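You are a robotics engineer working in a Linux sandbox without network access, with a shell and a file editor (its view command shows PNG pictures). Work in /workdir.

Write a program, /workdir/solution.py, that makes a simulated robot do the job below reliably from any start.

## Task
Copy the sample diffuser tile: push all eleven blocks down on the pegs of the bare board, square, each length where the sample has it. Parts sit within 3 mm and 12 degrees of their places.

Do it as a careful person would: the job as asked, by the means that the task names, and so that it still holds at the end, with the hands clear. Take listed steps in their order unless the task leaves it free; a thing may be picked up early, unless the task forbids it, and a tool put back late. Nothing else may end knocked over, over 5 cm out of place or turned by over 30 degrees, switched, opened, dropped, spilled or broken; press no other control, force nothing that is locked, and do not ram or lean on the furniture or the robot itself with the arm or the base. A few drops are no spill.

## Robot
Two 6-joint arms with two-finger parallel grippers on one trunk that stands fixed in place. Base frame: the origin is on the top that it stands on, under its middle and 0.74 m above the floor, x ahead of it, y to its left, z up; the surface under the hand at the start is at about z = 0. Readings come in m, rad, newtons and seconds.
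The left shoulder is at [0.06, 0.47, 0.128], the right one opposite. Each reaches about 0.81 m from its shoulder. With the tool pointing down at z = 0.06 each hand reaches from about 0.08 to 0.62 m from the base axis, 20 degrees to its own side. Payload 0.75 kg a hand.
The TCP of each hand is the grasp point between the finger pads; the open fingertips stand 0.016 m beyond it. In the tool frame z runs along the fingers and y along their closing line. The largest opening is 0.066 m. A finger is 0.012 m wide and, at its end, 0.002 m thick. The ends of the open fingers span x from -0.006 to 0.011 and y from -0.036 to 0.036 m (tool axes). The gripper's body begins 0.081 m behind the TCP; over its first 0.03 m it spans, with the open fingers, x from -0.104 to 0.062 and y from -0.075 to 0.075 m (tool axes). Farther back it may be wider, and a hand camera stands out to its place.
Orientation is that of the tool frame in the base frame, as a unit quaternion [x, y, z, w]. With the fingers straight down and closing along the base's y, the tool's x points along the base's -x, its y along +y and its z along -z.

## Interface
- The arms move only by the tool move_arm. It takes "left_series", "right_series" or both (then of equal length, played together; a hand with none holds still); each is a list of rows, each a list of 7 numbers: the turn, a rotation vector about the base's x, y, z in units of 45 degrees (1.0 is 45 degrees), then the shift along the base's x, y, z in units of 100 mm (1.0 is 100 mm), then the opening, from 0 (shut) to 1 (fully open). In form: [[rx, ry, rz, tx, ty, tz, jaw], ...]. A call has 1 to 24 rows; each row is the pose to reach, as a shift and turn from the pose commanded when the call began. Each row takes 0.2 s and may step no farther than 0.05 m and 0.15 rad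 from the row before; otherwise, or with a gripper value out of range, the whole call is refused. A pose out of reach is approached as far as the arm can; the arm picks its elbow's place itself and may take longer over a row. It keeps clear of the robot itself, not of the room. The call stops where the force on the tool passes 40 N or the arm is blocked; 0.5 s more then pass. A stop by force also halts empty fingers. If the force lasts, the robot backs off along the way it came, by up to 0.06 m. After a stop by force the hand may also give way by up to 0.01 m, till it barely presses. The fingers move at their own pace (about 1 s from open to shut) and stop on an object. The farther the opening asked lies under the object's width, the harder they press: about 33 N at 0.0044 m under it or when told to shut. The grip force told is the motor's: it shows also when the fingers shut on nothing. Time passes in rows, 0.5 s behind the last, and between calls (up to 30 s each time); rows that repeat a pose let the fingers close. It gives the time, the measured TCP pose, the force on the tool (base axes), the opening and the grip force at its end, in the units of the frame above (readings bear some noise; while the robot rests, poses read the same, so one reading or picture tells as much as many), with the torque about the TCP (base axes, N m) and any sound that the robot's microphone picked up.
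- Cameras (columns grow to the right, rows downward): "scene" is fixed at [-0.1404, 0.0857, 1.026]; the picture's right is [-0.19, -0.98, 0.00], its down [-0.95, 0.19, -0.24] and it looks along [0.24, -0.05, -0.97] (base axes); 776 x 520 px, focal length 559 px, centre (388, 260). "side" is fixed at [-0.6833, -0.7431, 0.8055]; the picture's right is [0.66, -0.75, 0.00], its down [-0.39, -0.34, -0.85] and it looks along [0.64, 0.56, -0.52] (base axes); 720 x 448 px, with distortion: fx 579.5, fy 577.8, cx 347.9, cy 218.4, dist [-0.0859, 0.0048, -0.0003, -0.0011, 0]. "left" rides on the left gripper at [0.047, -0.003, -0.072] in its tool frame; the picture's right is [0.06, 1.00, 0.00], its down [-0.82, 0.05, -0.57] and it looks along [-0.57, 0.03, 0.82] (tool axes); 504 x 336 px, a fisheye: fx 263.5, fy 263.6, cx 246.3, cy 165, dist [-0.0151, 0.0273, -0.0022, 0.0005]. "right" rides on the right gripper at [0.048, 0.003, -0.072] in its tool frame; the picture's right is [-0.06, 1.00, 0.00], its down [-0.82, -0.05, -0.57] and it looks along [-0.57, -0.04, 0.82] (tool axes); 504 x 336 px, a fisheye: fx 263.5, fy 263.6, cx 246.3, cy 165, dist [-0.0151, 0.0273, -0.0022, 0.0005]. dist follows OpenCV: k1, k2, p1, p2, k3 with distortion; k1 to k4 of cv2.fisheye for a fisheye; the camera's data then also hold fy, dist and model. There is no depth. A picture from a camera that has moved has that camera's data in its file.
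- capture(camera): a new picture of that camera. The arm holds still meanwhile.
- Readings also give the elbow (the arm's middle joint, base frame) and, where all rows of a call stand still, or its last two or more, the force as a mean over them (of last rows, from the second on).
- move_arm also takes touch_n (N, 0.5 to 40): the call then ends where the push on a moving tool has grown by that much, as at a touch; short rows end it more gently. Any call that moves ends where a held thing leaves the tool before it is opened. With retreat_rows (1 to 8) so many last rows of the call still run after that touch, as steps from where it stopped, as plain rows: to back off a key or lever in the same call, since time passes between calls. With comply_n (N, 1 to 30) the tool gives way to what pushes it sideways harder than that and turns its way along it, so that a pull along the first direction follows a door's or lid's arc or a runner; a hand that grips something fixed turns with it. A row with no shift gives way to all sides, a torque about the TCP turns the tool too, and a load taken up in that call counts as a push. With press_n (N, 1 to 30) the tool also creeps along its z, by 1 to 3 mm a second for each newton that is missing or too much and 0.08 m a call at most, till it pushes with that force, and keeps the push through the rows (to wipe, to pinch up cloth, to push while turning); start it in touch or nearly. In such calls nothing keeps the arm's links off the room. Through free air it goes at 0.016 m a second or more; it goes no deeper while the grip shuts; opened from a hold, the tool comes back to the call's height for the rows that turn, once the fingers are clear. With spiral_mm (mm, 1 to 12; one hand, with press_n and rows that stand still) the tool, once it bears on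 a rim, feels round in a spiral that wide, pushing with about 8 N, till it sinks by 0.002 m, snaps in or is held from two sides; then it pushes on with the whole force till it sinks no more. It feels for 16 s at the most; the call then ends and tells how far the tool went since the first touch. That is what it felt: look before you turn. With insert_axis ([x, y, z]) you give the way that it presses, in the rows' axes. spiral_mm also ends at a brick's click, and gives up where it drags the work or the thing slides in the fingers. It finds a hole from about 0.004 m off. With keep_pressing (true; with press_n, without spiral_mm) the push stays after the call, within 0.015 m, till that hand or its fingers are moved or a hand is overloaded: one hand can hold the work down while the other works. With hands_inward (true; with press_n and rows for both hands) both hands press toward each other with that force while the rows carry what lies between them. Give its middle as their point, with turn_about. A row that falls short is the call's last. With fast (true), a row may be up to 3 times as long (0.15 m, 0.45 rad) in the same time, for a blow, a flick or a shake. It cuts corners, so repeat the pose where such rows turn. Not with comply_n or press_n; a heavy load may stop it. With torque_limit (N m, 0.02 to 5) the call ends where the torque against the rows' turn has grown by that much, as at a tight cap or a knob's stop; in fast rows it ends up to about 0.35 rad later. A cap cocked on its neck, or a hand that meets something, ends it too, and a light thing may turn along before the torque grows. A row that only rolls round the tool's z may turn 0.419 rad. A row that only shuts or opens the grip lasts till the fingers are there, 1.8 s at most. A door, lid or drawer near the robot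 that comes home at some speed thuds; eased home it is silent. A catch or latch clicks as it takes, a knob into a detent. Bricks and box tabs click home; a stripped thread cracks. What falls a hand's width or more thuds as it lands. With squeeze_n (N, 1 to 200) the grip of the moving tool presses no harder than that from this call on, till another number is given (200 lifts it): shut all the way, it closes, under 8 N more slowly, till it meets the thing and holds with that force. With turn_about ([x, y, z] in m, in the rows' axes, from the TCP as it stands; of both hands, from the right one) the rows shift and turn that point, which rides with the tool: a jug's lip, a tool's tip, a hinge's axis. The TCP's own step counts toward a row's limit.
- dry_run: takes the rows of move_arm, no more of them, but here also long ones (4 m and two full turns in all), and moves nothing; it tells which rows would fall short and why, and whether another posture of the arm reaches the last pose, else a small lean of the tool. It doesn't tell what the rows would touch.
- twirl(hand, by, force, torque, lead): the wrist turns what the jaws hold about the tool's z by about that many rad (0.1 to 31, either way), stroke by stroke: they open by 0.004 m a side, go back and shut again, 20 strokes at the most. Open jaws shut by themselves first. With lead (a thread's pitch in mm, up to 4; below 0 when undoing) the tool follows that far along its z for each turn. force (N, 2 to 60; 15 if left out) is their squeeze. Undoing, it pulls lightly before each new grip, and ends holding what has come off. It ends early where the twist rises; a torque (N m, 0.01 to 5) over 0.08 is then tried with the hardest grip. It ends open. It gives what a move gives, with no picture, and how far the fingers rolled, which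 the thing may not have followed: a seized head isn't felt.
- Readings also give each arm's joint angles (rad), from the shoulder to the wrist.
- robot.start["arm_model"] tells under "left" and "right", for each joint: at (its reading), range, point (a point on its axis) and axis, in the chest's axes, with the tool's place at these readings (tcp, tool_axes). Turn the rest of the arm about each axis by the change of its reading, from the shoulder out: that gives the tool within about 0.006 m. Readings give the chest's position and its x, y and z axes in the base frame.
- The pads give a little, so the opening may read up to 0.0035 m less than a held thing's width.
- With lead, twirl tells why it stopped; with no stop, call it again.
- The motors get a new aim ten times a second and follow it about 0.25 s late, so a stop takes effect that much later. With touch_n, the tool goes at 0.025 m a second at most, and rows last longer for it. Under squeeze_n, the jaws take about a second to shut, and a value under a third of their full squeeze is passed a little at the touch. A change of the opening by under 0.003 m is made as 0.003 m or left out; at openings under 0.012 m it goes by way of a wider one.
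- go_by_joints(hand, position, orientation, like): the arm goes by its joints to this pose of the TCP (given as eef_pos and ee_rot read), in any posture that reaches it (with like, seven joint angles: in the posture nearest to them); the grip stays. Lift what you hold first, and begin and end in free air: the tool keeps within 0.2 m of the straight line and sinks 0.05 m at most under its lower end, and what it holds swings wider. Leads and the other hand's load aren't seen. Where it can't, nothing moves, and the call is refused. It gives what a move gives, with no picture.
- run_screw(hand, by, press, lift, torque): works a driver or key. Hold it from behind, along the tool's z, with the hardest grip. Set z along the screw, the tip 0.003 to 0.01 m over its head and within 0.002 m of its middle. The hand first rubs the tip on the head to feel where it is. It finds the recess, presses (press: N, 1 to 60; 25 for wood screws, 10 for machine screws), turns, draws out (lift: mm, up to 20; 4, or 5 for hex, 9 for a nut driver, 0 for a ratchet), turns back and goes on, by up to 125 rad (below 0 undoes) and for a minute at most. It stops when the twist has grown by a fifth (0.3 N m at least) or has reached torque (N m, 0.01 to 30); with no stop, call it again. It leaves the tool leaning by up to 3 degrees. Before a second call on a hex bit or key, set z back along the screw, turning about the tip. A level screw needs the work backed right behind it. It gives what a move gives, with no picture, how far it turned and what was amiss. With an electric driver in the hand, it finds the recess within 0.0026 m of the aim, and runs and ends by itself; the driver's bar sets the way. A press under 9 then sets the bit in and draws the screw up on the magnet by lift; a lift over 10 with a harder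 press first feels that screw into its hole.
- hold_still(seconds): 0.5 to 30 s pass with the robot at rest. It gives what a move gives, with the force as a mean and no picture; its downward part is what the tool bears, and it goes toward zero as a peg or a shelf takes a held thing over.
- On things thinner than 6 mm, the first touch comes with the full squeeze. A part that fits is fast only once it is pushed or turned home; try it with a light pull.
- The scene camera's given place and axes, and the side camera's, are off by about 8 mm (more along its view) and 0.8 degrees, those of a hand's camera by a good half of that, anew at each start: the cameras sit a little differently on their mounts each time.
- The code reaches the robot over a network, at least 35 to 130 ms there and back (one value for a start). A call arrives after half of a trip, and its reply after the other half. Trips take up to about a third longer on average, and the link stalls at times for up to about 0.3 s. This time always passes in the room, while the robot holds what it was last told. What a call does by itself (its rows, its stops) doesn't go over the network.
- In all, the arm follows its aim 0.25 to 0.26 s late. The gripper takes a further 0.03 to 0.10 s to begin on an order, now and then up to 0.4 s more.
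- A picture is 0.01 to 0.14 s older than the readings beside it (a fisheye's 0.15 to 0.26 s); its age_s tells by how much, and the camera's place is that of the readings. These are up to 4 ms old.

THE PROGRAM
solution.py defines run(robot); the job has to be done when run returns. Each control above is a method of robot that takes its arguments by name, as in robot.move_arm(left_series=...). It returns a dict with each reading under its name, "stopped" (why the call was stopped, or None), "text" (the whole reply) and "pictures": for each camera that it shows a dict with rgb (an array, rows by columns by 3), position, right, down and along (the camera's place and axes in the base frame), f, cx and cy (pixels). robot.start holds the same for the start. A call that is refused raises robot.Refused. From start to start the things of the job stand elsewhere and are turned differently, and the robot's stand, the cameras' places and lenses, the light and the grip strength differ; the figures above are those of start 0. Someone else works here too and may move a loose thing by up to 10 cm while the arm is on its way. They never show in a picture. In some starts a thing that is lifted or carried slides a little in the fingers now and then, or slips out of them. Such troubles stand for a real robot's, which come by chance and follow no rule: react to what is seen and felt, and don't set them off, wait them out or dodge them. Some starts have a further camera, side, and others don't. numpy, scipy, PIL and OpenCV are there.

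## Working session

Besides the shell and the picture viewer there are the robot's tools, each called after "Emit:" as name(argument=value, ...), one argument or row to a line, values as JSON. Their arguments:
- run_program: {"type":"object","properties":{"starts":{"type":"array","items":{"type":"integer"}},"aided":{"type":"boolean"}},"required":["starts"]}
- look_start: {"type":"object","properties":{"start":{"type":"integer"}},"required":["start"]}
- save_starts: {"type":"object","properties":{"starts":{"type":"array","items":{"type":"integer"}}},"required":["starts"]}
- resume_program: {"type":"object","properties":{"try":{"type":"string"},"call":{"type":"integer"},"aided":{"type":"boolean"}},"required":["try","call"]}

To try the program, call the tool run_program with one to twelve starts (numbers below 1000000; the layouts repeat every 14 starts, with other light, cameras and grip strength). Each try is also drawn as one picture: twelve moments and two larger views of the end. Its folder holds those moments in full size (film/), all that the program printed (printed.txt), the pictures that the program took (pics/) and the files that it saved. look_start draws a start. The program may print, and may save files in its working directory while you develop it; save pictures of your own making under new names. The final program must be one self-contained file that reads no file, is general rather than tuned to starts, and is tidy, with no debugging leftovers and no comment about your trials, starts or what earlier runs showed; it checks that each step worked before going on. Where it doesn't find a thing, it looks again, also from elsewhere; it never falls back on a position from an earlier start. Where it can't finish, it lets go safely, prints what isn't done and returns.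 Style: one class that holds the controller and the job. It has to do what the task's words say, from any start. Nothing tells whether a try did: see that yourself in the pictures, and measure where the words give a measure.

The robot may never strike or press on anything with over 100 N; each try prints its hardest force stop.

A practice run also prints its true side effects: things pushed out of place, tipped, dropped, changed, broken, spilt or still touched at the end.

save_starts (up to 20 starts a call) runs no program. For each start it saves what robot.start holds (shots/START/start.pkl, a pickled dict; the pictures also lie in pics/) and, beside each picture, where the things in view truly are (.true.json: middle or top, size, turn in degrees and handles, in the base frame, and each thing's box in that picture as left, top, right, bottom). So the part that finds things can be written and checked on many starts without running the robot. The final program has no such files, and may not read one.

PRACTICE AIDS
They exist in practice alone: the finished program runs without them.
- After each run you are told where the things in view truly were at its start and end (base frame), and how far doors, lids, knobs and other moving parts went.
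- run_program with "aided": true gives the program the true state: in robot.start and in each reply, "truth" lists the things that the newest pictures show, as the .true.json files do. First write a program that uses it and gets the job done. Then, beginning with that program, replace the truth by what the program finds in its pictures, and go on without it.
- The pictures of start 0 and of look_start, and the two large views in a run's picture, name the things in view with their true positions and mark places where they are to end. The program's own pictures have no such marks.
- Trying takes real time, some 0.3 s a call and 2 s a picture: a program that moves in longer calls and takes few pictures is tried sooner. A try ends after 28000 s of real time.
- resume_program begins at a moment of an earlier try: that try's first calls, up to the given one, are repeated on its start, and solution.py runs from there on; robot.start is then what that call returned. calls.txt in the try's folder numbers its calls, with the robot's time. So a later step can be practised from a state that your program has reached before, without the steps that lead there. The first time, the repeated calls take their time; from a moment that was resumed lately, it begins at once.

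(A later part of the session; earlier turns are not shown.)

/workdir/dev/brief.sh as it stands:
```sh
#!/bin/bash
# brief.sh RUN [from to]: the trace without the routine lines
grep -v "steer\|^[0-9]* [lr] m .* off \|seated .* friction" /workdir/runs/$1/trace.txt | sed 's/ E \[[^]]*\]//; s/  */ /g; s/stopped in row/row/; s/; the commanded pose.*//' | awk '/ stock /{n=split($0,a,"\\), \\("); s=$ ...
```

Emit:
run_program(
  starts=[12,14,15,17],
  aided=true,
)

```text
start 12: the program ran to its end; ended at 630 s after 503 calls; force stops 0; side effects: none; picture: runs/041_start12/film.png
truly, at the start (base frame, m): pegged diffuser board middle [0.149, -0.01, 0.015], turned -103.0 degrees; medium diffuser block middle [0.049, 0.17, 0.028], turned -104.0 degrees; short diffuser block middle [-0.01, -0.325, 0.015], turned -109.0 degrees; long diffuser block middle [0.021, -0.123, 0.04], turned -86.0 degrees; short diffuser block middle [0.123, 0.308, 0.015], turned -69.0 degrees; short diffuser block middle [0.202, -0.301, 0.015], turned -139.0 degrees; extra long diffuser block middle [0.113, 0.162, 0.053], turned -90.0 degrees; long diffuser block middle [0.149, 0.232, 0.04], turned -93.0 degrees; long diffuser block middle [0.126, -0.246, 0.04], turned -103.0 degrees; short diffuser block middle [0.173, 0.166, 0.015], turned -48.0 degrees; extra long diffuser block middle [0.29, -0.247, 0.053], turned -99.0 degrees; medium diffuser block middle [0.059, -0.235, 0.028], turned -114.0 degrees; sample diffuser tile middle [0.446, 0.011, 0.062], turned -60.0 degrees; sample sign middle [0.41, -0.275, 0.107], turned -92.0 degrees; offcuts carton middle [0.5, 0.408, 0.06], turned -86.0 degrees
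truly, at the end (base frame, m): pegged diffuser board middle [0.15, -0.016, 0.015], turned -105.0 degrees; medium diffuser block middle [0.172, -0.081, 0.046], turned 165.0 degrees; short diffuser block middle [0.099, -0.062, 0.033], turned 75.0 degrees; long diffuser block middle [0.135, -0.072, 0.058], turned -105.0 degrees; short diffuser block middle [0.164, 0.039, 0.033], turned -14.0 degrees; short diffuser block middle [0.191, -0.008, 0.033], turned -104.0 degrees; extra long diffuser block middle [0.052, 0.092, 0.018], turned -64.0 degrees; long diffuser block middle [0.201, 0.03, 0.058], turned -105.0 degrees; long diffuser block middle [0.108, -0.025, 0.058], turned 165.0 degrees; short diffuser block middle [0.118, 0.012, 0.033], turned 75.0 degrees; extra long diffuser block middle [0.181, -0.044, 0.071], turned 165.0 degrees; medium diffuser block middle [0.127, 0.048, 0.046], turned -15.0 degrees; sample sign middle [0.41, -0.275, 0.107], turned -92.0 degrees
Trouble: dropped on purpose
Trouble: the beige block is the wrong way round
Trouble: dropped on purpose
Trouble: the orange block is the wrong way round
Trouble: dropped on purpose
Trouble: dropped on purpose
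Trouble: the brown block is the wrong way round
Trouble: the left arm was stopped on its way
Trouble: the left arm was stopped on its way
Trouble: the left arm was stopped on its way
Trouble: the left arm was stopped on its way
Trouble: the left arm was stopped on its way
Trouble: the left arm was stopped on its way
Trouble: the left arm was stopped on its way
Not done: 1 brown still to be seated.
Trouble: the left arm was stopped on its way
Trouble: the left arm was stopped on its way
Trouble: the left arm was stopped on its way

start 14: the program ran to its end; ended at 899 s after 639 calls; force stops 0; side effects: none; picture: runs/041_start14/film.png
truly, at the start (base frame, m): pegged diffuser board middle [0.162, -0.006, 0.015], turned -65.0 degrees; medium diffuser block middle [0.02, 0.186, 0.028], turned -102.0 degrees; short diffuser block middle [0.089, -0.236, 0.015], turned -75.0 degrees; long diffuser block middle [0.25, -0.155, 0.04], turned -76.0 degrees; short diffuser block middle [0.128, 0.216, 0.015], turned -99.0 degrees; short diffuser block middle [0.175, -0.326, 0.015], turned -75.0 degrees; extra long diffuser block middle [0.026, 0.094, 0.053], turned -103.0 degrees; long diffuser block middle [0.211, 0.199, 0.04], turned -89.0 degrees; long diffuser block middle [0.003, -0.237, 0.04], turned -72.0 degrees; short diffuser block middle [0.238, 0.269, 0.015], turned -118.0 degrees; extra long diffuser block middle [0.111, -0.159, 0.053], turned -73.0 degrees; medium diffuser block middle [0.206, -0.226, 0.028], turned -109.0 degrees; sample diffuser tile middle [0.391, -0.04, 0.062], turned -83.0 degrees; sample sign middle [0.441, -0.312, 0.107], turned -100.0 degrees; offcuts carton middle [0.5, 0.408, 0.06], turned -86.0 degrees
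truly, at the end (base frame, m): pegged diffuser board middle [0.161, -0.003, 0.015], turned -65.0 degrees; medium diffuser block middle [0.103, 0.034, 0.046], turned -156.0 degrees; short diffuser block middle [0.187, 0.031, 0.033], turned -65.0 degrees; long diffuser block middle [0.134, -0.036, 0.058], turned 115.0 degrees; short diffuser block middle [0.15, -0.07, 0.033], turned -65.0 degrees; short diffuser block middle [0.118, -0.001, 0.033], turned -65.0 degrees; extra long diffuser block middle [0.153, 0.015, 0.071], turned 115.0 degrees; long diffuser block middle [0.172, 0.065, 0.058], turned -155.0 degrees; long diffuser block middle [0.184, -0.054, 0.058], turned -156.0 degrees; short diffuser block middle [0.137, 0.049, 0.033], turned 25.0 degrees; extra long diffuser block middle [0.203, -0.004, 0.071], turned -65.0 degrees; medium diffuser block middle [0.219, -0.039, 0.046], turned -65.0 degrees; sample sign middle [0.441, -0.312, 0.107], turned -100.0 degrees; offcuts carton middle [0.5, 0.408, 0.06], turned -86.0 degrees
Trouble: dropped on purpose
Trouble: the beige block is not as it was
Trouble: the beige block is not as it was
Trouble: dropped on purpose
Trouble: the beige block is not as it was
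Trouble: the beige block is the wrong way round
Trouble: the beige block is the wrong way round
Trouble: dropped on purpose
Trouble: the orange block is not as it was
Trouble: the teal block is not as it was
Trouble: dropped on purpose
Trouble: dropped on purpose
Trouble: the brown block is not as it was
Trouble: the brown block is the wrong way round
Trouble: the left arm was stopped on its way

start 15: the program ran to its end; ended at 605 s after 482 calls; force stops 0; side effects: none; picture: runs/041_start15/film.png
truly, at the start (base frame, m): pegged diffuser board middle [0.159, -0.03, 0.015], turned -79.0 degrees; medium diffuser block middle [-0.033, 0.087, 0.028], turned -63.0 degrees; short diffuser block middle [0.164, -0.324, 0.015], turned -87.0 degrees; long diffuser block middle [0.177, -0.219, 0.04], turned -110.0 degrees; short diffuser block middle [0.044, 0.186, 0.015], turned -78.0 degrees; short diffuser block middle [0.235, -0.308, 0.015], turned -94.0 degrees; extra long diffuser block middle [0.143, 0.123, 0.053], turned -77.0 degrees; long diffuser block middle [0.163, 0.215, 0.04], turned -113.0 degrees; long diffuser block middle [0.025, -0.155, 0.04], turned -63.0 degrees; short diffuser block middle [0.295, 0.224, 0.015], turned -78.0 degrees; extra long diffuser block middle [0.337, -0.122, 0.053], turned -61.0 degrees; medium diffuser block middle [0.085, -0.231, 0.028], turned -122.0 degrees; sample diffuser tile middle [0.402, 0.076, 0.062], turned -82.0 degrees; sample sign middle [0.395, -0.314, 0.107], turned -57.0 degrees; offcuts carton middle [0.5, 0.408, 0.06], turned -86.0 degrees
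truly, at the end (base frame, m): pegged diffuser board middle [0.157, -0.028, 0.015], turned -79.0 degrees; medium diffuser block middle [0.109, 0.021, 0.046], turned 101.0 degrees; short diffuser block middle [0.116, -0.017, 0.033], turned -78.0 degrees; long diffuser block middle [0.168, -0.084, 0.058], turned -169.0 degrees; short diffuser block middle [0.131, -0.091, 0.033], turned 102.0 degrees; short diffuser block middle [0.145, 0.028, 0.033], turned 11.0 degrees; extra long diffuser block middle [0.143, 0.123, 0.053], turned -77.0 degrees; long diffuser block middle [-0.05, 0.072, 0.018], turned -29.0 degrees; long diffuser block middle [0.183, 0.035, 0.058], turned -79.0 degrees; short diffuser block middle [0.19, -0.002, 0.033], turned -79.0 degrees; extra long diffuser block middle [0.337, -0.122, 0.053], turned -61.0 degrees; medium diffuser block middle [0.206, -0.076, 0.046], turned -169.0 degrees; sample sign middle [0.395, -0.314, 0.107], turned -57.0 degrees; sample diffuser tile middle [0.402, 0.076, 0.062], turned -82.0 degrees
Trouble: the board is not where it was
Trouble: dropped on purpose
Trouble: the beige block is the wrong way round
Trouble: dropped on purpose
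Trouble: dropped on purpose
Trouble: the teal block is the wrong way round
Trouble: dropped on purpose
Trouble: the teal block is the wrong way round
Trouble: the left arm was stopped on its way
Trouble: the left arm was stopped on its way
Trouble: the left arm was stopped on its way
Trouble: the left arm was stopped on its way
Trouble: the left arm was stopped on its way
Trouble: the left arm was stopped on its way
Not done: 1 teal still to be seated.
Not done: 2 brown still to be seated.
Trouble: the left arm was stopped on its way
Trouble: the left arm was stopped on its way
Trouble: the left arm was stopped on its way

start 17: the program ran to its end; ended at 651 s after 526 calls; force stops 0; side effects: none; picture: runs/041_start17/film.png
truly, at the start (base frame, m): pegged diffuser board middle [0.159, -0.049, 0.015], turned -114.0 degrees; medium diffuser block middle [0.002, 0.092, 0.028], turned -124.0 degrees; short diffuser block middle [0.136, -0.329, 0.015], turned -110.0 degrees; long diffuser block middle [0.002, -0.117, 0.04], turned -64.0 degrees; short diffuser block middle [0.098, 0.246, 0.015], turned -97.0 degrees; short diffuser block middle [0.204, -0.375, 0.015], turned -86.0 degrees; extra long diffuser block middle [0.095, 0.153, 0.053], turned -97.0 degrees; long diffuser block middle [0.174, 0.111, 0.04], turned -97.0 degrees; long diffuser block middle [0.03, -0.213, 0.04], turned -83.0 degrees; short diffuser block middle [0.219, 0.215, 0.015], turned -96.0 degrees; extra long diffuser block middle [0.233, -0.266, 0.053], turned -91.0 degrees; medium diffuser block middle [0.2, -0.209, 0.028], turned -76.0 degrees; sample diffuser tile middle [0.4, 0.008, 0.062], turned -126.0 degrees; offcuts carton middle [0.5, 0.408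, 0.06], turned -86.0 degrees; sample sign middle [0.393, -0.321, 0.107], turned -109.0 degrees
truly, at the end (base frame, m): pegged diffuser board middle [0.161, -0.046, 0.015], turned -114.0 degrees; medium diffuser block middle [0.15, 0.022, 0.046], turned 156.0 degrees; short diffuser block middle [0.104, -0.082, 0.033], turned 159.0 degrees; long diffuser block middle [0.139, -0.098, 0.058], turned 156.0 degrees; short diffuser block middle [0.134, -0.013, 0.033], turned -24.0 degrees; short diffuser block middle [0.203, -0.044, 0.033], turned 156.0 degrees; extra long diffuser block middle [0.169, -0.029, 0.071], turned -113.0 degrees; long diffuser block middle [0.219, -0.009, 0.058], turned -114.0 degrees; long diffuser block middle [0.119, -0.048, 0.058], turned 156.0 degrees; short diffuser block middle [0.184, 0.007, 0.033], turned -114.0 degrees; extra long diffuser block middle [0.188, -0.079, 0.071], turned -114.0 degrees; medium diffuser block middle [0.173, -0.114, 0.046], turned 66.0 degrees; sample sign middle [0.393, -0.321, 0.107], turned -109.0 degrees; offcuts carton middle [0.5, 0.408, 0.06], turned -86.0 degrees
Trouble: dropped on purpose
Trouble: the beige block is the wrong way round
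Trouble: dropped on purpose
Trouble: dropped on purpose
Trouble: the orange block is not as it was
Trouble: the orange block is the wrong way round
Trouble: dropped on purpose
Trouble: the teal block is the wrong way round
Trouble: dropped on purpose
```

```bash
cd /workdir; dev/brief.sh 041_start12 | tail -48 | cut -c1-260; echo; dev/brief.sh 041_start15 | tail -42; echo; dev/brief.sh 041_start14 | grep -n -B8 -A8 -i "stopped\|row " | tail -40
```

```text
387 gripped 0.0351 29.8
415 r m 0.91/989 b0.91 F [-0. 0. -1.] 0.2s
== move left brown [117.14 172.28] cell 5 cost 0.1 pitch 0 tip 0 0.9s
419 l m 0.94/830 b0.93 pick err [ 2.15 0.92 65.35 0.67 0.29 0.41] seen 0.97 hole -0.00 F [-1. 3. -1.] 0.2s
421 l m 0.94/887 b0.94 pick err [-1.28 -0.33 29.47 0.01 0.25 -0.18] seen 0.95 hole 0.01 F [ 0. -0. 2.] 0.2s
423 l m 0.93/811 b0.92 pick err [-1.25 0.13 0.2 -0.16 0.3 -0.04] seen 0.95 hole -0.00 F [-0. -0. 1.] 0.1s
424 gripped 0.0351 30.2
drop at 6
Trouble: dropped on purpose
430 stock 2: 'br-', 57, 100, 18)]
== move right brown [ 292.79 -242.6 ] cell 2 cost 0.4 pitch 0 tip 0 0.5s
434 r m 0.94/182 b0.87 pick err [ 8.21 -0.27 67.31 -0.39 0.96 0.82] seen 0.98 hole -0.01 F [-2. -3. -1.] 0.1s
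436 r m 0.96/220 b0.91 pick err [ 0.39 -0.5 30.52 0.02 -0.31 -0.04] seen 0.98 hole -0.01 F [ 0. -0. 2.] 0.1s
438 r m 0.96/278 b0.92 pick err [ 0.12 0.16 0.67 -0. -0.04 0.23] seen 0.97 hole 0.05 F [ 0. 1. -0.] 0.1s
439 gripped 0.0351 29.8
467 r m 0.95/597 b0.95 F [-1. -0. -1.] 0.2s
== move left brown [ 8.97 77.89] cell None cost 4.7 pitch 55 tip 0 1.7s
 target [ 60. 150. 0.] axis [-0. 0. 1.]
472 l m 0.94/374 b0.91 F [-1. 3. -0.] 0.1s
Trouble: the brown block is the wrong way round
476 stock 1: 476 stock [('br-', 56, 101, 18)]
== move left brown [103.26 123.53] cell None cost 15.0 pitch 58 tip 24 1.4s
 target [ 60. 150. 0.] axis [-0. 0. 1.]
479 move_arm ["left hand out of reach, approached as far as the arm can: row 5 (row 5: the arm would meet the robot's body; short by 0.009 m and 0.035 rad)"]
Trouble: the left arm was stopped on its way
481 move_arm ["left hand out of reach, approached as far as the arm can: row 1 (row 1: the arm would meet the robot's body; short by 0.01 m and 0.0 rad)"]
REFUSED go_by_joints it found no way there; nothing moved
Trouble: the left arm was stopped on its way
483 move_arm ["left hand out of reach, approached as far as the arm can: row 1 (row 1: the arm would meet the robot's body; short by 0.009 m and 0.0 rad)"]
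REFUSED go_by_joints it found no way there; nothing moved
Trouble: the left arm was stopped on its way
485 move_arm ["left hand out of reach, approached as far as the arm can: row 1 (row 1: the arm would meet the robot's body; short by 0.012 m and 0.0 rad)"]
REFUSED go_by_joints it found no way there; nothing moved
Trouble: the left arm was stopped on its way
487 move_arm ["left hand out of reach, approached as far as the arm can: row 1 (row 1: the arm would meet the robot's body; short by 0.015 m and 0.017 rad)"]
Trouble: the left arm was stopped on its way
489 move_arm ["left hand out of reach, approached as far as the arm can: row 1 (row 1: the arm would meet the robot's body; short by 0.025 m and 0.017 rad)"]
Trouble: the left arm was stopped on its way
491 move_arm ["left hand out of reach, approached as far as the arm can: row 1 (row 1: the arm would meet the robot's body; short by 0.025 m and 0.0 rad)"]
Trouble: the left arm was stopped on its way
Not done: 1 brown still to be seated.
493 move_arm ["left hand out of reach, approached as far as the arm can: row 1 (row 1: the arm would meet the robot's body; short by 0.015 m and 0.0 rad)"]
Trouble: the left arm was stopped on its way
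495 move_arm ["left hand out of reach, approached as far as the arm can: row 1 (row 1: the arm would meet the robot's body; short by 0.027 m and 0.017 rad)"]
REFUSED go_by_joints it found no way there; nothing moved
Trouble: the left arm was stopped on its way
497 move_arm ["left hand out of reach, approached as far as the arm can: row 1 (row 1: the arm would meet the robot's body; short by 0.01 m and 0.0 rad)"]
Trouble: the left arm was stopped on its way

437 dry_run ["left hand would fall short: row 12 (row 12: the arm would meet the robot's body; short by 0.029 m and 0.0 rad; another posture of the arm reaches the "]
438 dry_run ["left hand would fall short: row 13 (row 13: the arm would meet the robot's body; short by 0.03 m and 0.0 rad; another posture of the arm reaches the l"]
439 dry_run ["left hand would fall short: row 13 (row 13: the arm would meet the robot's body; short by 0.029 m and 0.0 rad; another posture of the arm reaches the "]
440 dry_run ["left hand would fall short: row 11, 12 (row 11: the arm would meet the robot's body; short by 0.037 m and 0.0 rad; another posture of the arm reaches "]
441 dry_run ["left hand would fall short: row 11, 12 (row 11: the arm would meet the robot's body; short by 0.037 m and 0.0 rad; another posture of the arm reaches "]
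442 dry_run ["left hand would fall short: row 13, 14 (row 13: the arm would meet the robot's body; short by 0.034 m and 0.0 rad; another posture of the arm reaches "]
== move left teal [-82.27 58.75] cell None cost 7.0 pitch 120 tip 0 10.9s
 target [ 31.72 211.72 18. ] axis [0.71 0.71 0. ]
448 l m 0.98/178 b0.90 F [0. 1. 1.] 0.1s
Trouble: the teal block is the wrong way round
452 stock 3: 'te-', -48, 69, 18)]
== move left teal [-8.38 76.87] cell None cost 3.4 pitch 55 tip 0 2.1s
 target [ 60. 180. 0.] axis [0. 0. 1.]
455 move_arm ["left hand out of reach, approached as far as the arm can: row 4 (row 4: the arm would meet the robot's body; short by 0.029 m and 0.105 rad)"]
REFUSED go_by_joints it found no way there; nothing moved
Trouble: the left arm was stopped on its way
457 move_arm ["left hand out of reach, approached as far as the arm can: row 1 (row 1: the arm would meet the robot's body; short by 0.018 m and 0.017 rad)"]
REFUSED go_by_joints it found no way there; nothing moved
Trouble: the left arm was stopped on its way
459 move_arm ["left hand out of reach, approached as far as the arm can: row 1 (row 1: the arm would meet the robot's body; short by 0.017 m and 0.017 rad)"]
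REFUSED go_by_joints it found no way there; nothing moved
Trouble: the left arm was stopped on its way
461 move_arm ["left hand out of reach, approached as far as the arm can: row 1 (row 1: the arm would meet the robot's body; short by 0.013 m and 0.0 rad)"]
REFUSED go_by_joints it found no way there; nothing moved
Trouble: the left arm was stopped on its way
463 move_arm ["left hand out of reach, approached as far as the arm can: row 1 (row 1: the arm would meet the robot's body; short by 0.015 m and 0.017 rad)"]
REFUSED go_by_joints it found no way there; nothing moved
Trouble: the left arm was stopped on its way
465 move_arm ["left hand out of reach, approached as far as the arm can: row 1 (row 1: the arm would meet the robot's body; short by 0.012 m and 0.0 rad)"]
REFUSED go_by_joints it found no way there; nothing moved
Trouble: the left arm was stopped on its way
Not done: 1 teal still to be seated.
Not done: 2 brown still to be seated.
467 move_arm ["left hand out of reach, approached as far as the arm can: row 1 (row 1: the arm would meet the robot's body; short by 0.013 m and 0.0 rad)"]
REFUSED go_by_joints it found no way there; nothing moved
Trouble: the left arm was stopped on its way
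469 move_arm ["left hand out of reach, approached as far as the arm can: row 1 (row 1: the arm would meet the robot's body; short by 0.018 m and 0.017 rad)"]
REFUSED go_by_joints it found no way there; nothing moved
Trouble: the left arm was stopped on its way
471 move_arm ["left hand out of reach, approached as far as the arm can: row 1 (row 1: the arm would meet the robot's body; short by 0.014 m and 0.0 rad)"]
REFUSED go_by_joints it found no way there; nothing moved
Trouble: the left arm was stopped on its way

194-540 stock 1: 540 stock [('br-*', 73, 35, 93)]
195-Trouble: the brown block is not as it was
196-542 stock 1: 542 stock [('br-*', 73, 35, 93)]
197-== move left brown [29.46 17. ] cell None cost 0.8 pitch 55 tip 0 2.1s
198- target [ 60. 150. 0.] axis [-0. 0. 1.]
199-546 l m 0.92/661 b0.91 F [-0. 3. -1.] 0.1s
200-Trouble: the brown block is the wrong way round
201-549 stock 1: 549 stock [('br-*', 72, 33, 91)]
202:550 dry_run ["left hand would fall short: row 11 (row 11: the arm would meet the robot's body; short by 0.009 m and 0.035 rad; another posture of the arm reaches th"]
203:551 dry_run ["left hand would fall short: row 11 (row 11: the arm would meet the robot's body; short by 0.007 m and 0.035 rad; another posture of the arm reaches th"]
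204:552 dry_run ["left hand would fall short: row 11 (row 11: the arm would meet the robot's body; short by 0.009 m and 0.035 rad; another posture of the arm reaches th"]
205-== move left brown [115.39 50.6 ] cell None cost 16.4 pitch 76 tip 24 2.0s
206- target [150. 180. 0.] axis [0. 0. 1.]
207:555 move_arm ["left hand out of reach, approached as far as the arm can: row 7 (row 7: the arm would meet the robot's body; short by 0.021 m and 0.035 rad)"]
208-REFUSED go_by_joints it found no way there; nothing moved
209:Trouble: the left arm was stopped on its way
210-559 stock 1: 559 stock [('br-*', 72, 33, 91)]
211-== move left brown [115.39 50.6 ] cell None cost 3.6 pitch 105 tip 0 6.1s
212- target [247.12 202.88 18. ] axis [-0.71 0.71 0. ]
213-564 l m 0.94/556 b0.93 pick err [-0.12 -0.8 63.01 0.95 -0.04 -0.82] seen 0.99 hole 0.00 F [ 0. 4. -1.] 0.1s
214-566 l m 0.92/618 b0.91 pick err [-1.02 0.6 26.73 -0.84 1.58 0.52] seen 0.99 hole 0.00 F [ 0. -0. 0.] 0.2s
215-568 l m 0.92/624 b0.90 pick err [ 0.52 -0.06 0.3 0.03 0.65 0.4 ] seen 0.96 hole 0.00 F [ 0. -1. 2.] 0.1s
216-569 gripped 0.0354 33.2
217-571 l m 0.80/24 b0.80 held 0.99 foot [-12.83 0.03 4.71] low 39.6 F [ 2. -3. -1.] 0.4s
```

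View /workdir/runs/041_start12/film.png

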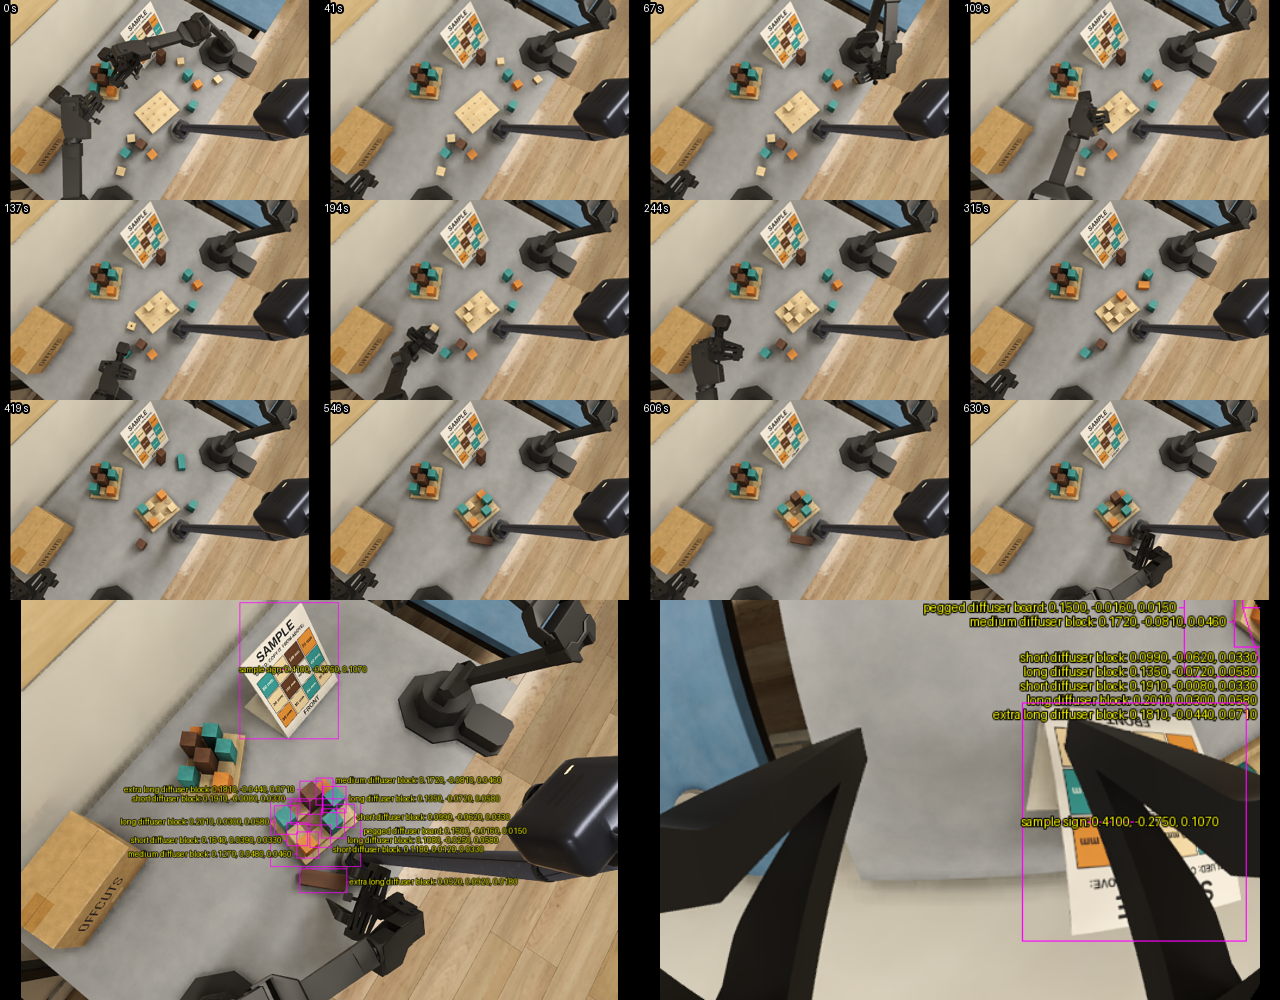

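```bash
cd /workdir; grep -n "^479\|^481\|^487\|^491\|^497" runs/041_start12/trace.txt | cut -c1-900; echo; sed -n 476,500p runs/041_start12/calls.txt | cut -c1-260; ls runs/041_start12 | grep -v jpg; sed -n 80,200p dev/dbg2.py; cat dev/dbg.py
```

```text
325:479 move_arm ["left hand out of reach, approached as far as the arm can: row 5 (row 5: the arm would meet the robot's body; short by 0.009 m and 0.035 rad)"]
327:481 move_arm ["left hand out of reach, approached as far as the arm can: row 1 (row 1: the arm would meet the robot's body; short by 0.01 m and 0.0 rad)"]
336:487 move_arm ["left hand out of reach, approached as far as the arm can: row 1 (row 1: the arm would meet the robot's body; short by 0.015 m and 0.017 rad)"]
340:491 move_arm ["left hand out of reach, approached as far as the arm can: row 1 (row 1: the arm would meet the robot's body; short by 0.025 m and 0.0 rad)"]
348:497 move_arm ["left hand out of reach, approached as far as the arm can: row 1 (row 1: the arm would meet the robot's body; short by 0.01 m and 0.0 rad)"]

476 605.9 s capture
477 607.6 s dry_run
478 613.1 s move_arm
479 614.7 s move_arm
480 615.5 s go_by_joints
481 616.2 s move_arm
482 617.1 s go_by_joints
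483 617.9 s move_arm
484 619.0 s go_by_joints
485 619.8 s move_arm
486 620.6 s go_by_joints
487 621.5 s move_arm
488 622.3 s go_by_joints
489 623.1 s move_arm
490 623.9 s go_by_joints
491 624.7 s move_arm
492 625.5 s go_by_joints
493 626.3 s move_arm
494 627.1 s go_by_joints
495 627.9 s move_arm
496 628.8 s go_by_joints
497 629.5 s move_arm
498 630.4 s go_by_joints
499 630.4 s capture
calls.txt
film
film.png
log.pkl
pics
printed.txt
solution.py
trace.txt
            try: s.glide(arm, shifted(s.tool(arm), np.r_[RNG.uniform(-.015, .015, 2), 0.012, RNG.uniform(-.3, .3, 3)]))
            except RuntimeError: pass
            arm.held = None; s.set_opening(arm, OPENING)
            raise RuntimeError('dropped on purpose')
        if len(s.seated) in SHIFTS:
            SHIFTS.remove(len(s.seated)); old = s.board.T
            for _ in range(200):
                r, w = RNG.uniform(.015, .1), RNG.uniform(0, 6.3)
                s.move_tile(shifted(old, np.r_[r * np.cos(w), r * np.sin(w), 0, 0, 0, RNG.uniform(-.3, .3)]))
                t = s.board.T @ invert(old) @ a[0]
                if vacant(apply(s.board.T, CELLS), s.loose + s.scenery(), 0.035).all() and np.isfinite(s.rate(arm, (t @ invert(arm.grip))[None], s.bodies(), .001, .05)[0]):
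                    a = (t,); note('shift', gap(s.board.T, old) * U); break
                s.move_tile(old)
        s.cell = cell
        try: super().seat(arm, cell, *a)
        finally: s.cell = None
        note(s.robot.n, 'seated', cell, 'seen %.2f' % s.seated[cell].seen, 'friction', arm.friction.T.ravel() * 1e3)

import builtins
def print(*a, **k):
    if 'file' not in k: note(*a)
    builtins.print(*a, **k)

def run(robot):
    r = Proxy(robot); j = Dev(r)
    try:
        j.build(); r.capture(camera='scene')
    except Exception:
        note(traceback.format_exc()); builtins.print(traceback.format_exc()[-600:])
    finally:
        pickle.dump(dict(log=r.log, states=j.states, end=j.state()), open('log.pkl', 'wb'))

# ======================================================================= development only
import copy, pickle, time, traceback
np.set_printoptions(precision=2, suppress=True, linewidth=220)
U = np.array([1e3, 1e3, 1e3, 57.3, 57.3, 57.3])
TRACE = open('trace.txt', 'w')
def note(*a):
    print(*a, file=TRACE, flush=True)

class Proxy:
    def __init__(s, robot):
        s.r = robot; s.start = robot.start; s.Refused = robot.Refused; s.log = [('start', {}, robot.start)]; s.n = 0
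        s.truth = robot.start.get('truth')
        if len(robot.start.get('pictures') or {}) < 3:
            first = pickle.load(open('/workdir/shots/%d/start.pkl' % START, 'rb'))
            s.start = {**first, **{k: v for k, v in robot.start.items() if k not in ('pictures', 'arm_model')}}; s.log[0] = ('start', {}, s.start)
    def __getattr__(s, name):
        def call(**kw):
            try:
                rep = getattr(s.r, name)(**kw)
            except s.r.Refused as e:
                note('REFUSED', name, e); raise
            s.n += 1
            s.log.append((name, kw, rep))
            if rep.get('truth'): s.truth = rep['truth']
            if rep.get('stopped'): note(s.n, 'STOPPED', rep['stopped'])
            extra = [l for l in rep['text'].split('\n') if not l.startswith(('clock', 'left_', 'right_', 'chest', 'taken', 'stops so far', 'stopped in', 'truth')) and 'joints allow' not in l and 'every row is in reach' not in l]
            if extra: note(s.n, name, [x[:150] for x in extra])
            return rep
        return call

def true_bodies(truth):
    B = []
    for t in truth:
        if 'board' in t['name']:
            B.insert(0, box('beige', PLATE, on_table(*t['centre'][:2], wrapped(np.radians(t['yaw'] + 90), np.pi))))
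        if 'block' in t['name'] and t['tilt'] < 5:
            kind = [k for k, l in LENGTH.items() if abs(l - t['size'][2]) < .002]
            if kind: B.append(block(kind[0], on_table(*t['centre'][:2], np.radians(t['yaw']))))
    return B
```

```bash
cd /workdir; grep -l "move_arm \[.*out of reach" runs/*/trace.txt | tr '\n' ' '; echo; grep -h "move_arm \[.*out of reach" runs/0[23]*/trace.txt runs/040*/trace.txt | cut -c1-200 | head -40; cat dev/replay.py
```

```text
runs/021_start3/trace.txt runs/021_start5/trace.txt runs/023_start2/trace.txt runs/023_start7/trace.txt runs/024_start23/trace.txt runs/025_start30/trace.txt runs/026_start42/trace.txt runs/028_start22/trace.txt runs/031_start2/trace.txt runs/031_start7/trace.txt runs/032_start2/trace.txt runs/032_start4/trace.txt runs/034_start2/trace.txt runs/040_start10/trace.txt runs/040_start16/trace.txt runs/041_start12/trace.txt runs/041_start14/trace.txt runs/041_start15/trace.txt 
41 move_arm ["right hand out of reach, approached as far as the arm can: row 2 (row 2: the arm would meet the robot's body; short by 0.018 m and 0.0 rad)"]
65 move_arm ["right hand out of reach, approached as far as the arm can: row 1 (row 1: the arm would meet the robot's body; short by 0.008 m and 0.0 rad)"]
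89 move_arm ["right hand out of reach, approached as far as the arm can: row 1 (row 1: the arm would meet the robot's body; short by 0.025 m and 0.017 rad)"]
143 move_arm ["right hand out of reach, approached as far as the arm can: row 1 (row 1: the arm would meet the robot's body; short by 0.024 m and 0.017 rad)"]
41 move_arm ["left hand out of reach, approached as far as the arm can: row 2 (row 2: the arm would meet the robot's body; short by 0.015 m and 0.0 rad)"]
50 move_arm ["left hand out of reach, approached as far as the arm can: row 2 (row 2: the arm would meet the robot's body; short by 0.012 m and 0.0 rad)"]
59 move_arm ["left hand out of reach, approached as far as the arm can: row 1 (row 1: the arm would meet the robot's body; short by 0.015 m and 0.0 rad)"]
68 move_arm ["left hand out of reach, approached as far as the arm can: row 1 (row 1: the arm would meet the robot's body; short by 0.016 m and 0.0 rad)"]
88 move_arm ["left hand out of reach, approached as far as the arm can: row 2 (row 2: the arm would meet the robot's body; short by 0.007 m and 0.0 rad)"]
196 move_arm ["left hand out of reach, approached as far as the arm can: row 1 (row 1: the arm would meet the robot's body; short by 0.016 m and 0.0 rad)"]
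350 move_arm ["right hand out of reach, approached as far as the arm can: row 2 (row 2: the arm would meet the robot's body; short by 0.016 m and 0.0 rad)"]
371 move_arm ["right hand out of reach, approached as far as the arm can: row 1 (row 1: the arm would meet the robot's body; short by 0.005 m and 0.0 rad)"]
92 move_arm ["left hand out of reach, approached as far as the arm can: row 1 (row 1: the arm would meet the robot's body; short by 0.006 m and 0.0 rad)"]
221 move_arm ["left hand out of reach, approached as far as the arm can: row 1 (row 1: the arm would meet the robot's body; short by 0.015 m and 0.017 rad)"]
84 move_arm ["left hand out of reach, approached as far as the arm can: row 1 (row 1: the arm can't take that pose from this posture; short by 0.049 m and 0.122 rad"]
96 move_arm ["left hand out of reach, approached as far as the arm can: row 2 (row 2: the arm would meet the robot's body; short by 0.007 m and 0.0 rad)"]
298 move_arm ["left hand out of reach, approached as far as the arm can: row 22 (row 22: the arm would meet the robot's body; short by 0.02 m and 0.035 rad)"]
116 move_arm ["left hand out of reach, approached as far as the arm can: row 1 (row 1: the arm would meet the robot's body; short by 0.007 m and 0.0 rad)"]
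128 move_arm ["left hand out of reach, approached as far as the arm can: row 2 (row 2: the arm would meet the robot's body; short by 0.005 m and 0.0 rad)"]
140 move_arm ["left hand out of reach, approached as far as the arm can: row 2 (row 2: the arm would meet the robot's body; short by 0.008 m and 0.0 rad)"]
407 move_arm ["left hand out of reach, approached as far as the arm can: row 1 (row 1: the arm would meet the robot's body; short by 0.004 m and 0.0 rad)"]
117 move_arm ["left hand out of reach, approached as far as the arm can: row 2 (row 2: the arm would meet the robot's body; short by 0.008 m and 0.0 rad)"]
129 move_arm ["left hand out of reach, approached as far as the arm can: row 1 (row 1: the arm would meet the robot's body; short by 0.009 m and 0.0 rad)"]
141 move_arm ["left hand out of reach, approached as far as the arm can: row 2 (row 2: the arm would meet the robot's body; short by 0.009 m and 0.0 rad)"]
441 move_arm ["left hand out of reach, approached as far as the arm can: row 2 (row 2: the arm would meet the robot's body; short by 0.005 m and 0.0 rad)"]
88 move_arm ["left hand out of reach, approached as far as the arm can: row 2 (row 2: the arm would meet the robot's body; short by 0.015 m and 0.0 rad)"]
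"""replay.py RUNGLOB [every] : redo logged looks with the present code"""
import sys,glob,pickle,os
sys.path.insert(0,'/workdir/dev')
from lib import *
class Fake:
    class Refused(Exception): pass
    def __init__(s,D,n): s.start=D['log'][0][2]; s.rep=D['log'][n][2]
    def capture(s,camera): return s.rep
def restore(D,n,cls=TileBuilder):
    j=cls.__new__(cls); st=unplain(D['states'][n]); st.pop('aimed',None)
    vars(j).update(st); j.robot=Fake(D,n)
    for a in j.arms:
        for k,v in dict(tried=[]).items():
            if not hasattr(a,k): setattr(a,k,v)
    for b in j.tile()+j.loose+[a.held for a in j.arms if a.held]:
        if not hasattr(b,'tumbled'): b.tumbled=False
    arm=[a for a in j.arms if a.name==D['log'][n][1]['camera']][0]
    return j,arm
def load(run): return pickle.load(open(f'/workdir/runs/{run}/log.pkl','rb'))
def one(run,every):
    D=load(run); out=[]
    for n in sorted(D['states'])[2::every]:
        if n>=len(D['log']): continue
        j,arm=restore(D,n); v=j.look(arm)
        out.append((run,n,v.match,v.tile_match,int((v.edges.owner<len(j.tile())).sum()),invert(j.board.T)@v.T,arm.held.seen if arm.held else -1,None if not arm.held else arm.grip.copy()))
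    return out
if __name__=='__main__':
    from multiprocessing import Pool
    cv2.setNumThreads(1)
    runs=[os.path.basename(p) for p in sorted(glob.glob('/workdir/runs/'+sys.argv[1]))]
    with Pool(2) as p: R=sum(p.starmap(one,[(r,int(sys.argv[2])) for r in runs]),[])
    pickle.dump(R,open('/workdir/tmp/%s.pkl'%sys.argv[3],'wb'))
    m=np.array([r[2:5] for r in R]); print(len(R),'match',np.percentile(m[:,0],[0,1,5,25,50]),'tile',np.percentile(m[m[:,2]>60,1],[0,1,5,25,50]))
```

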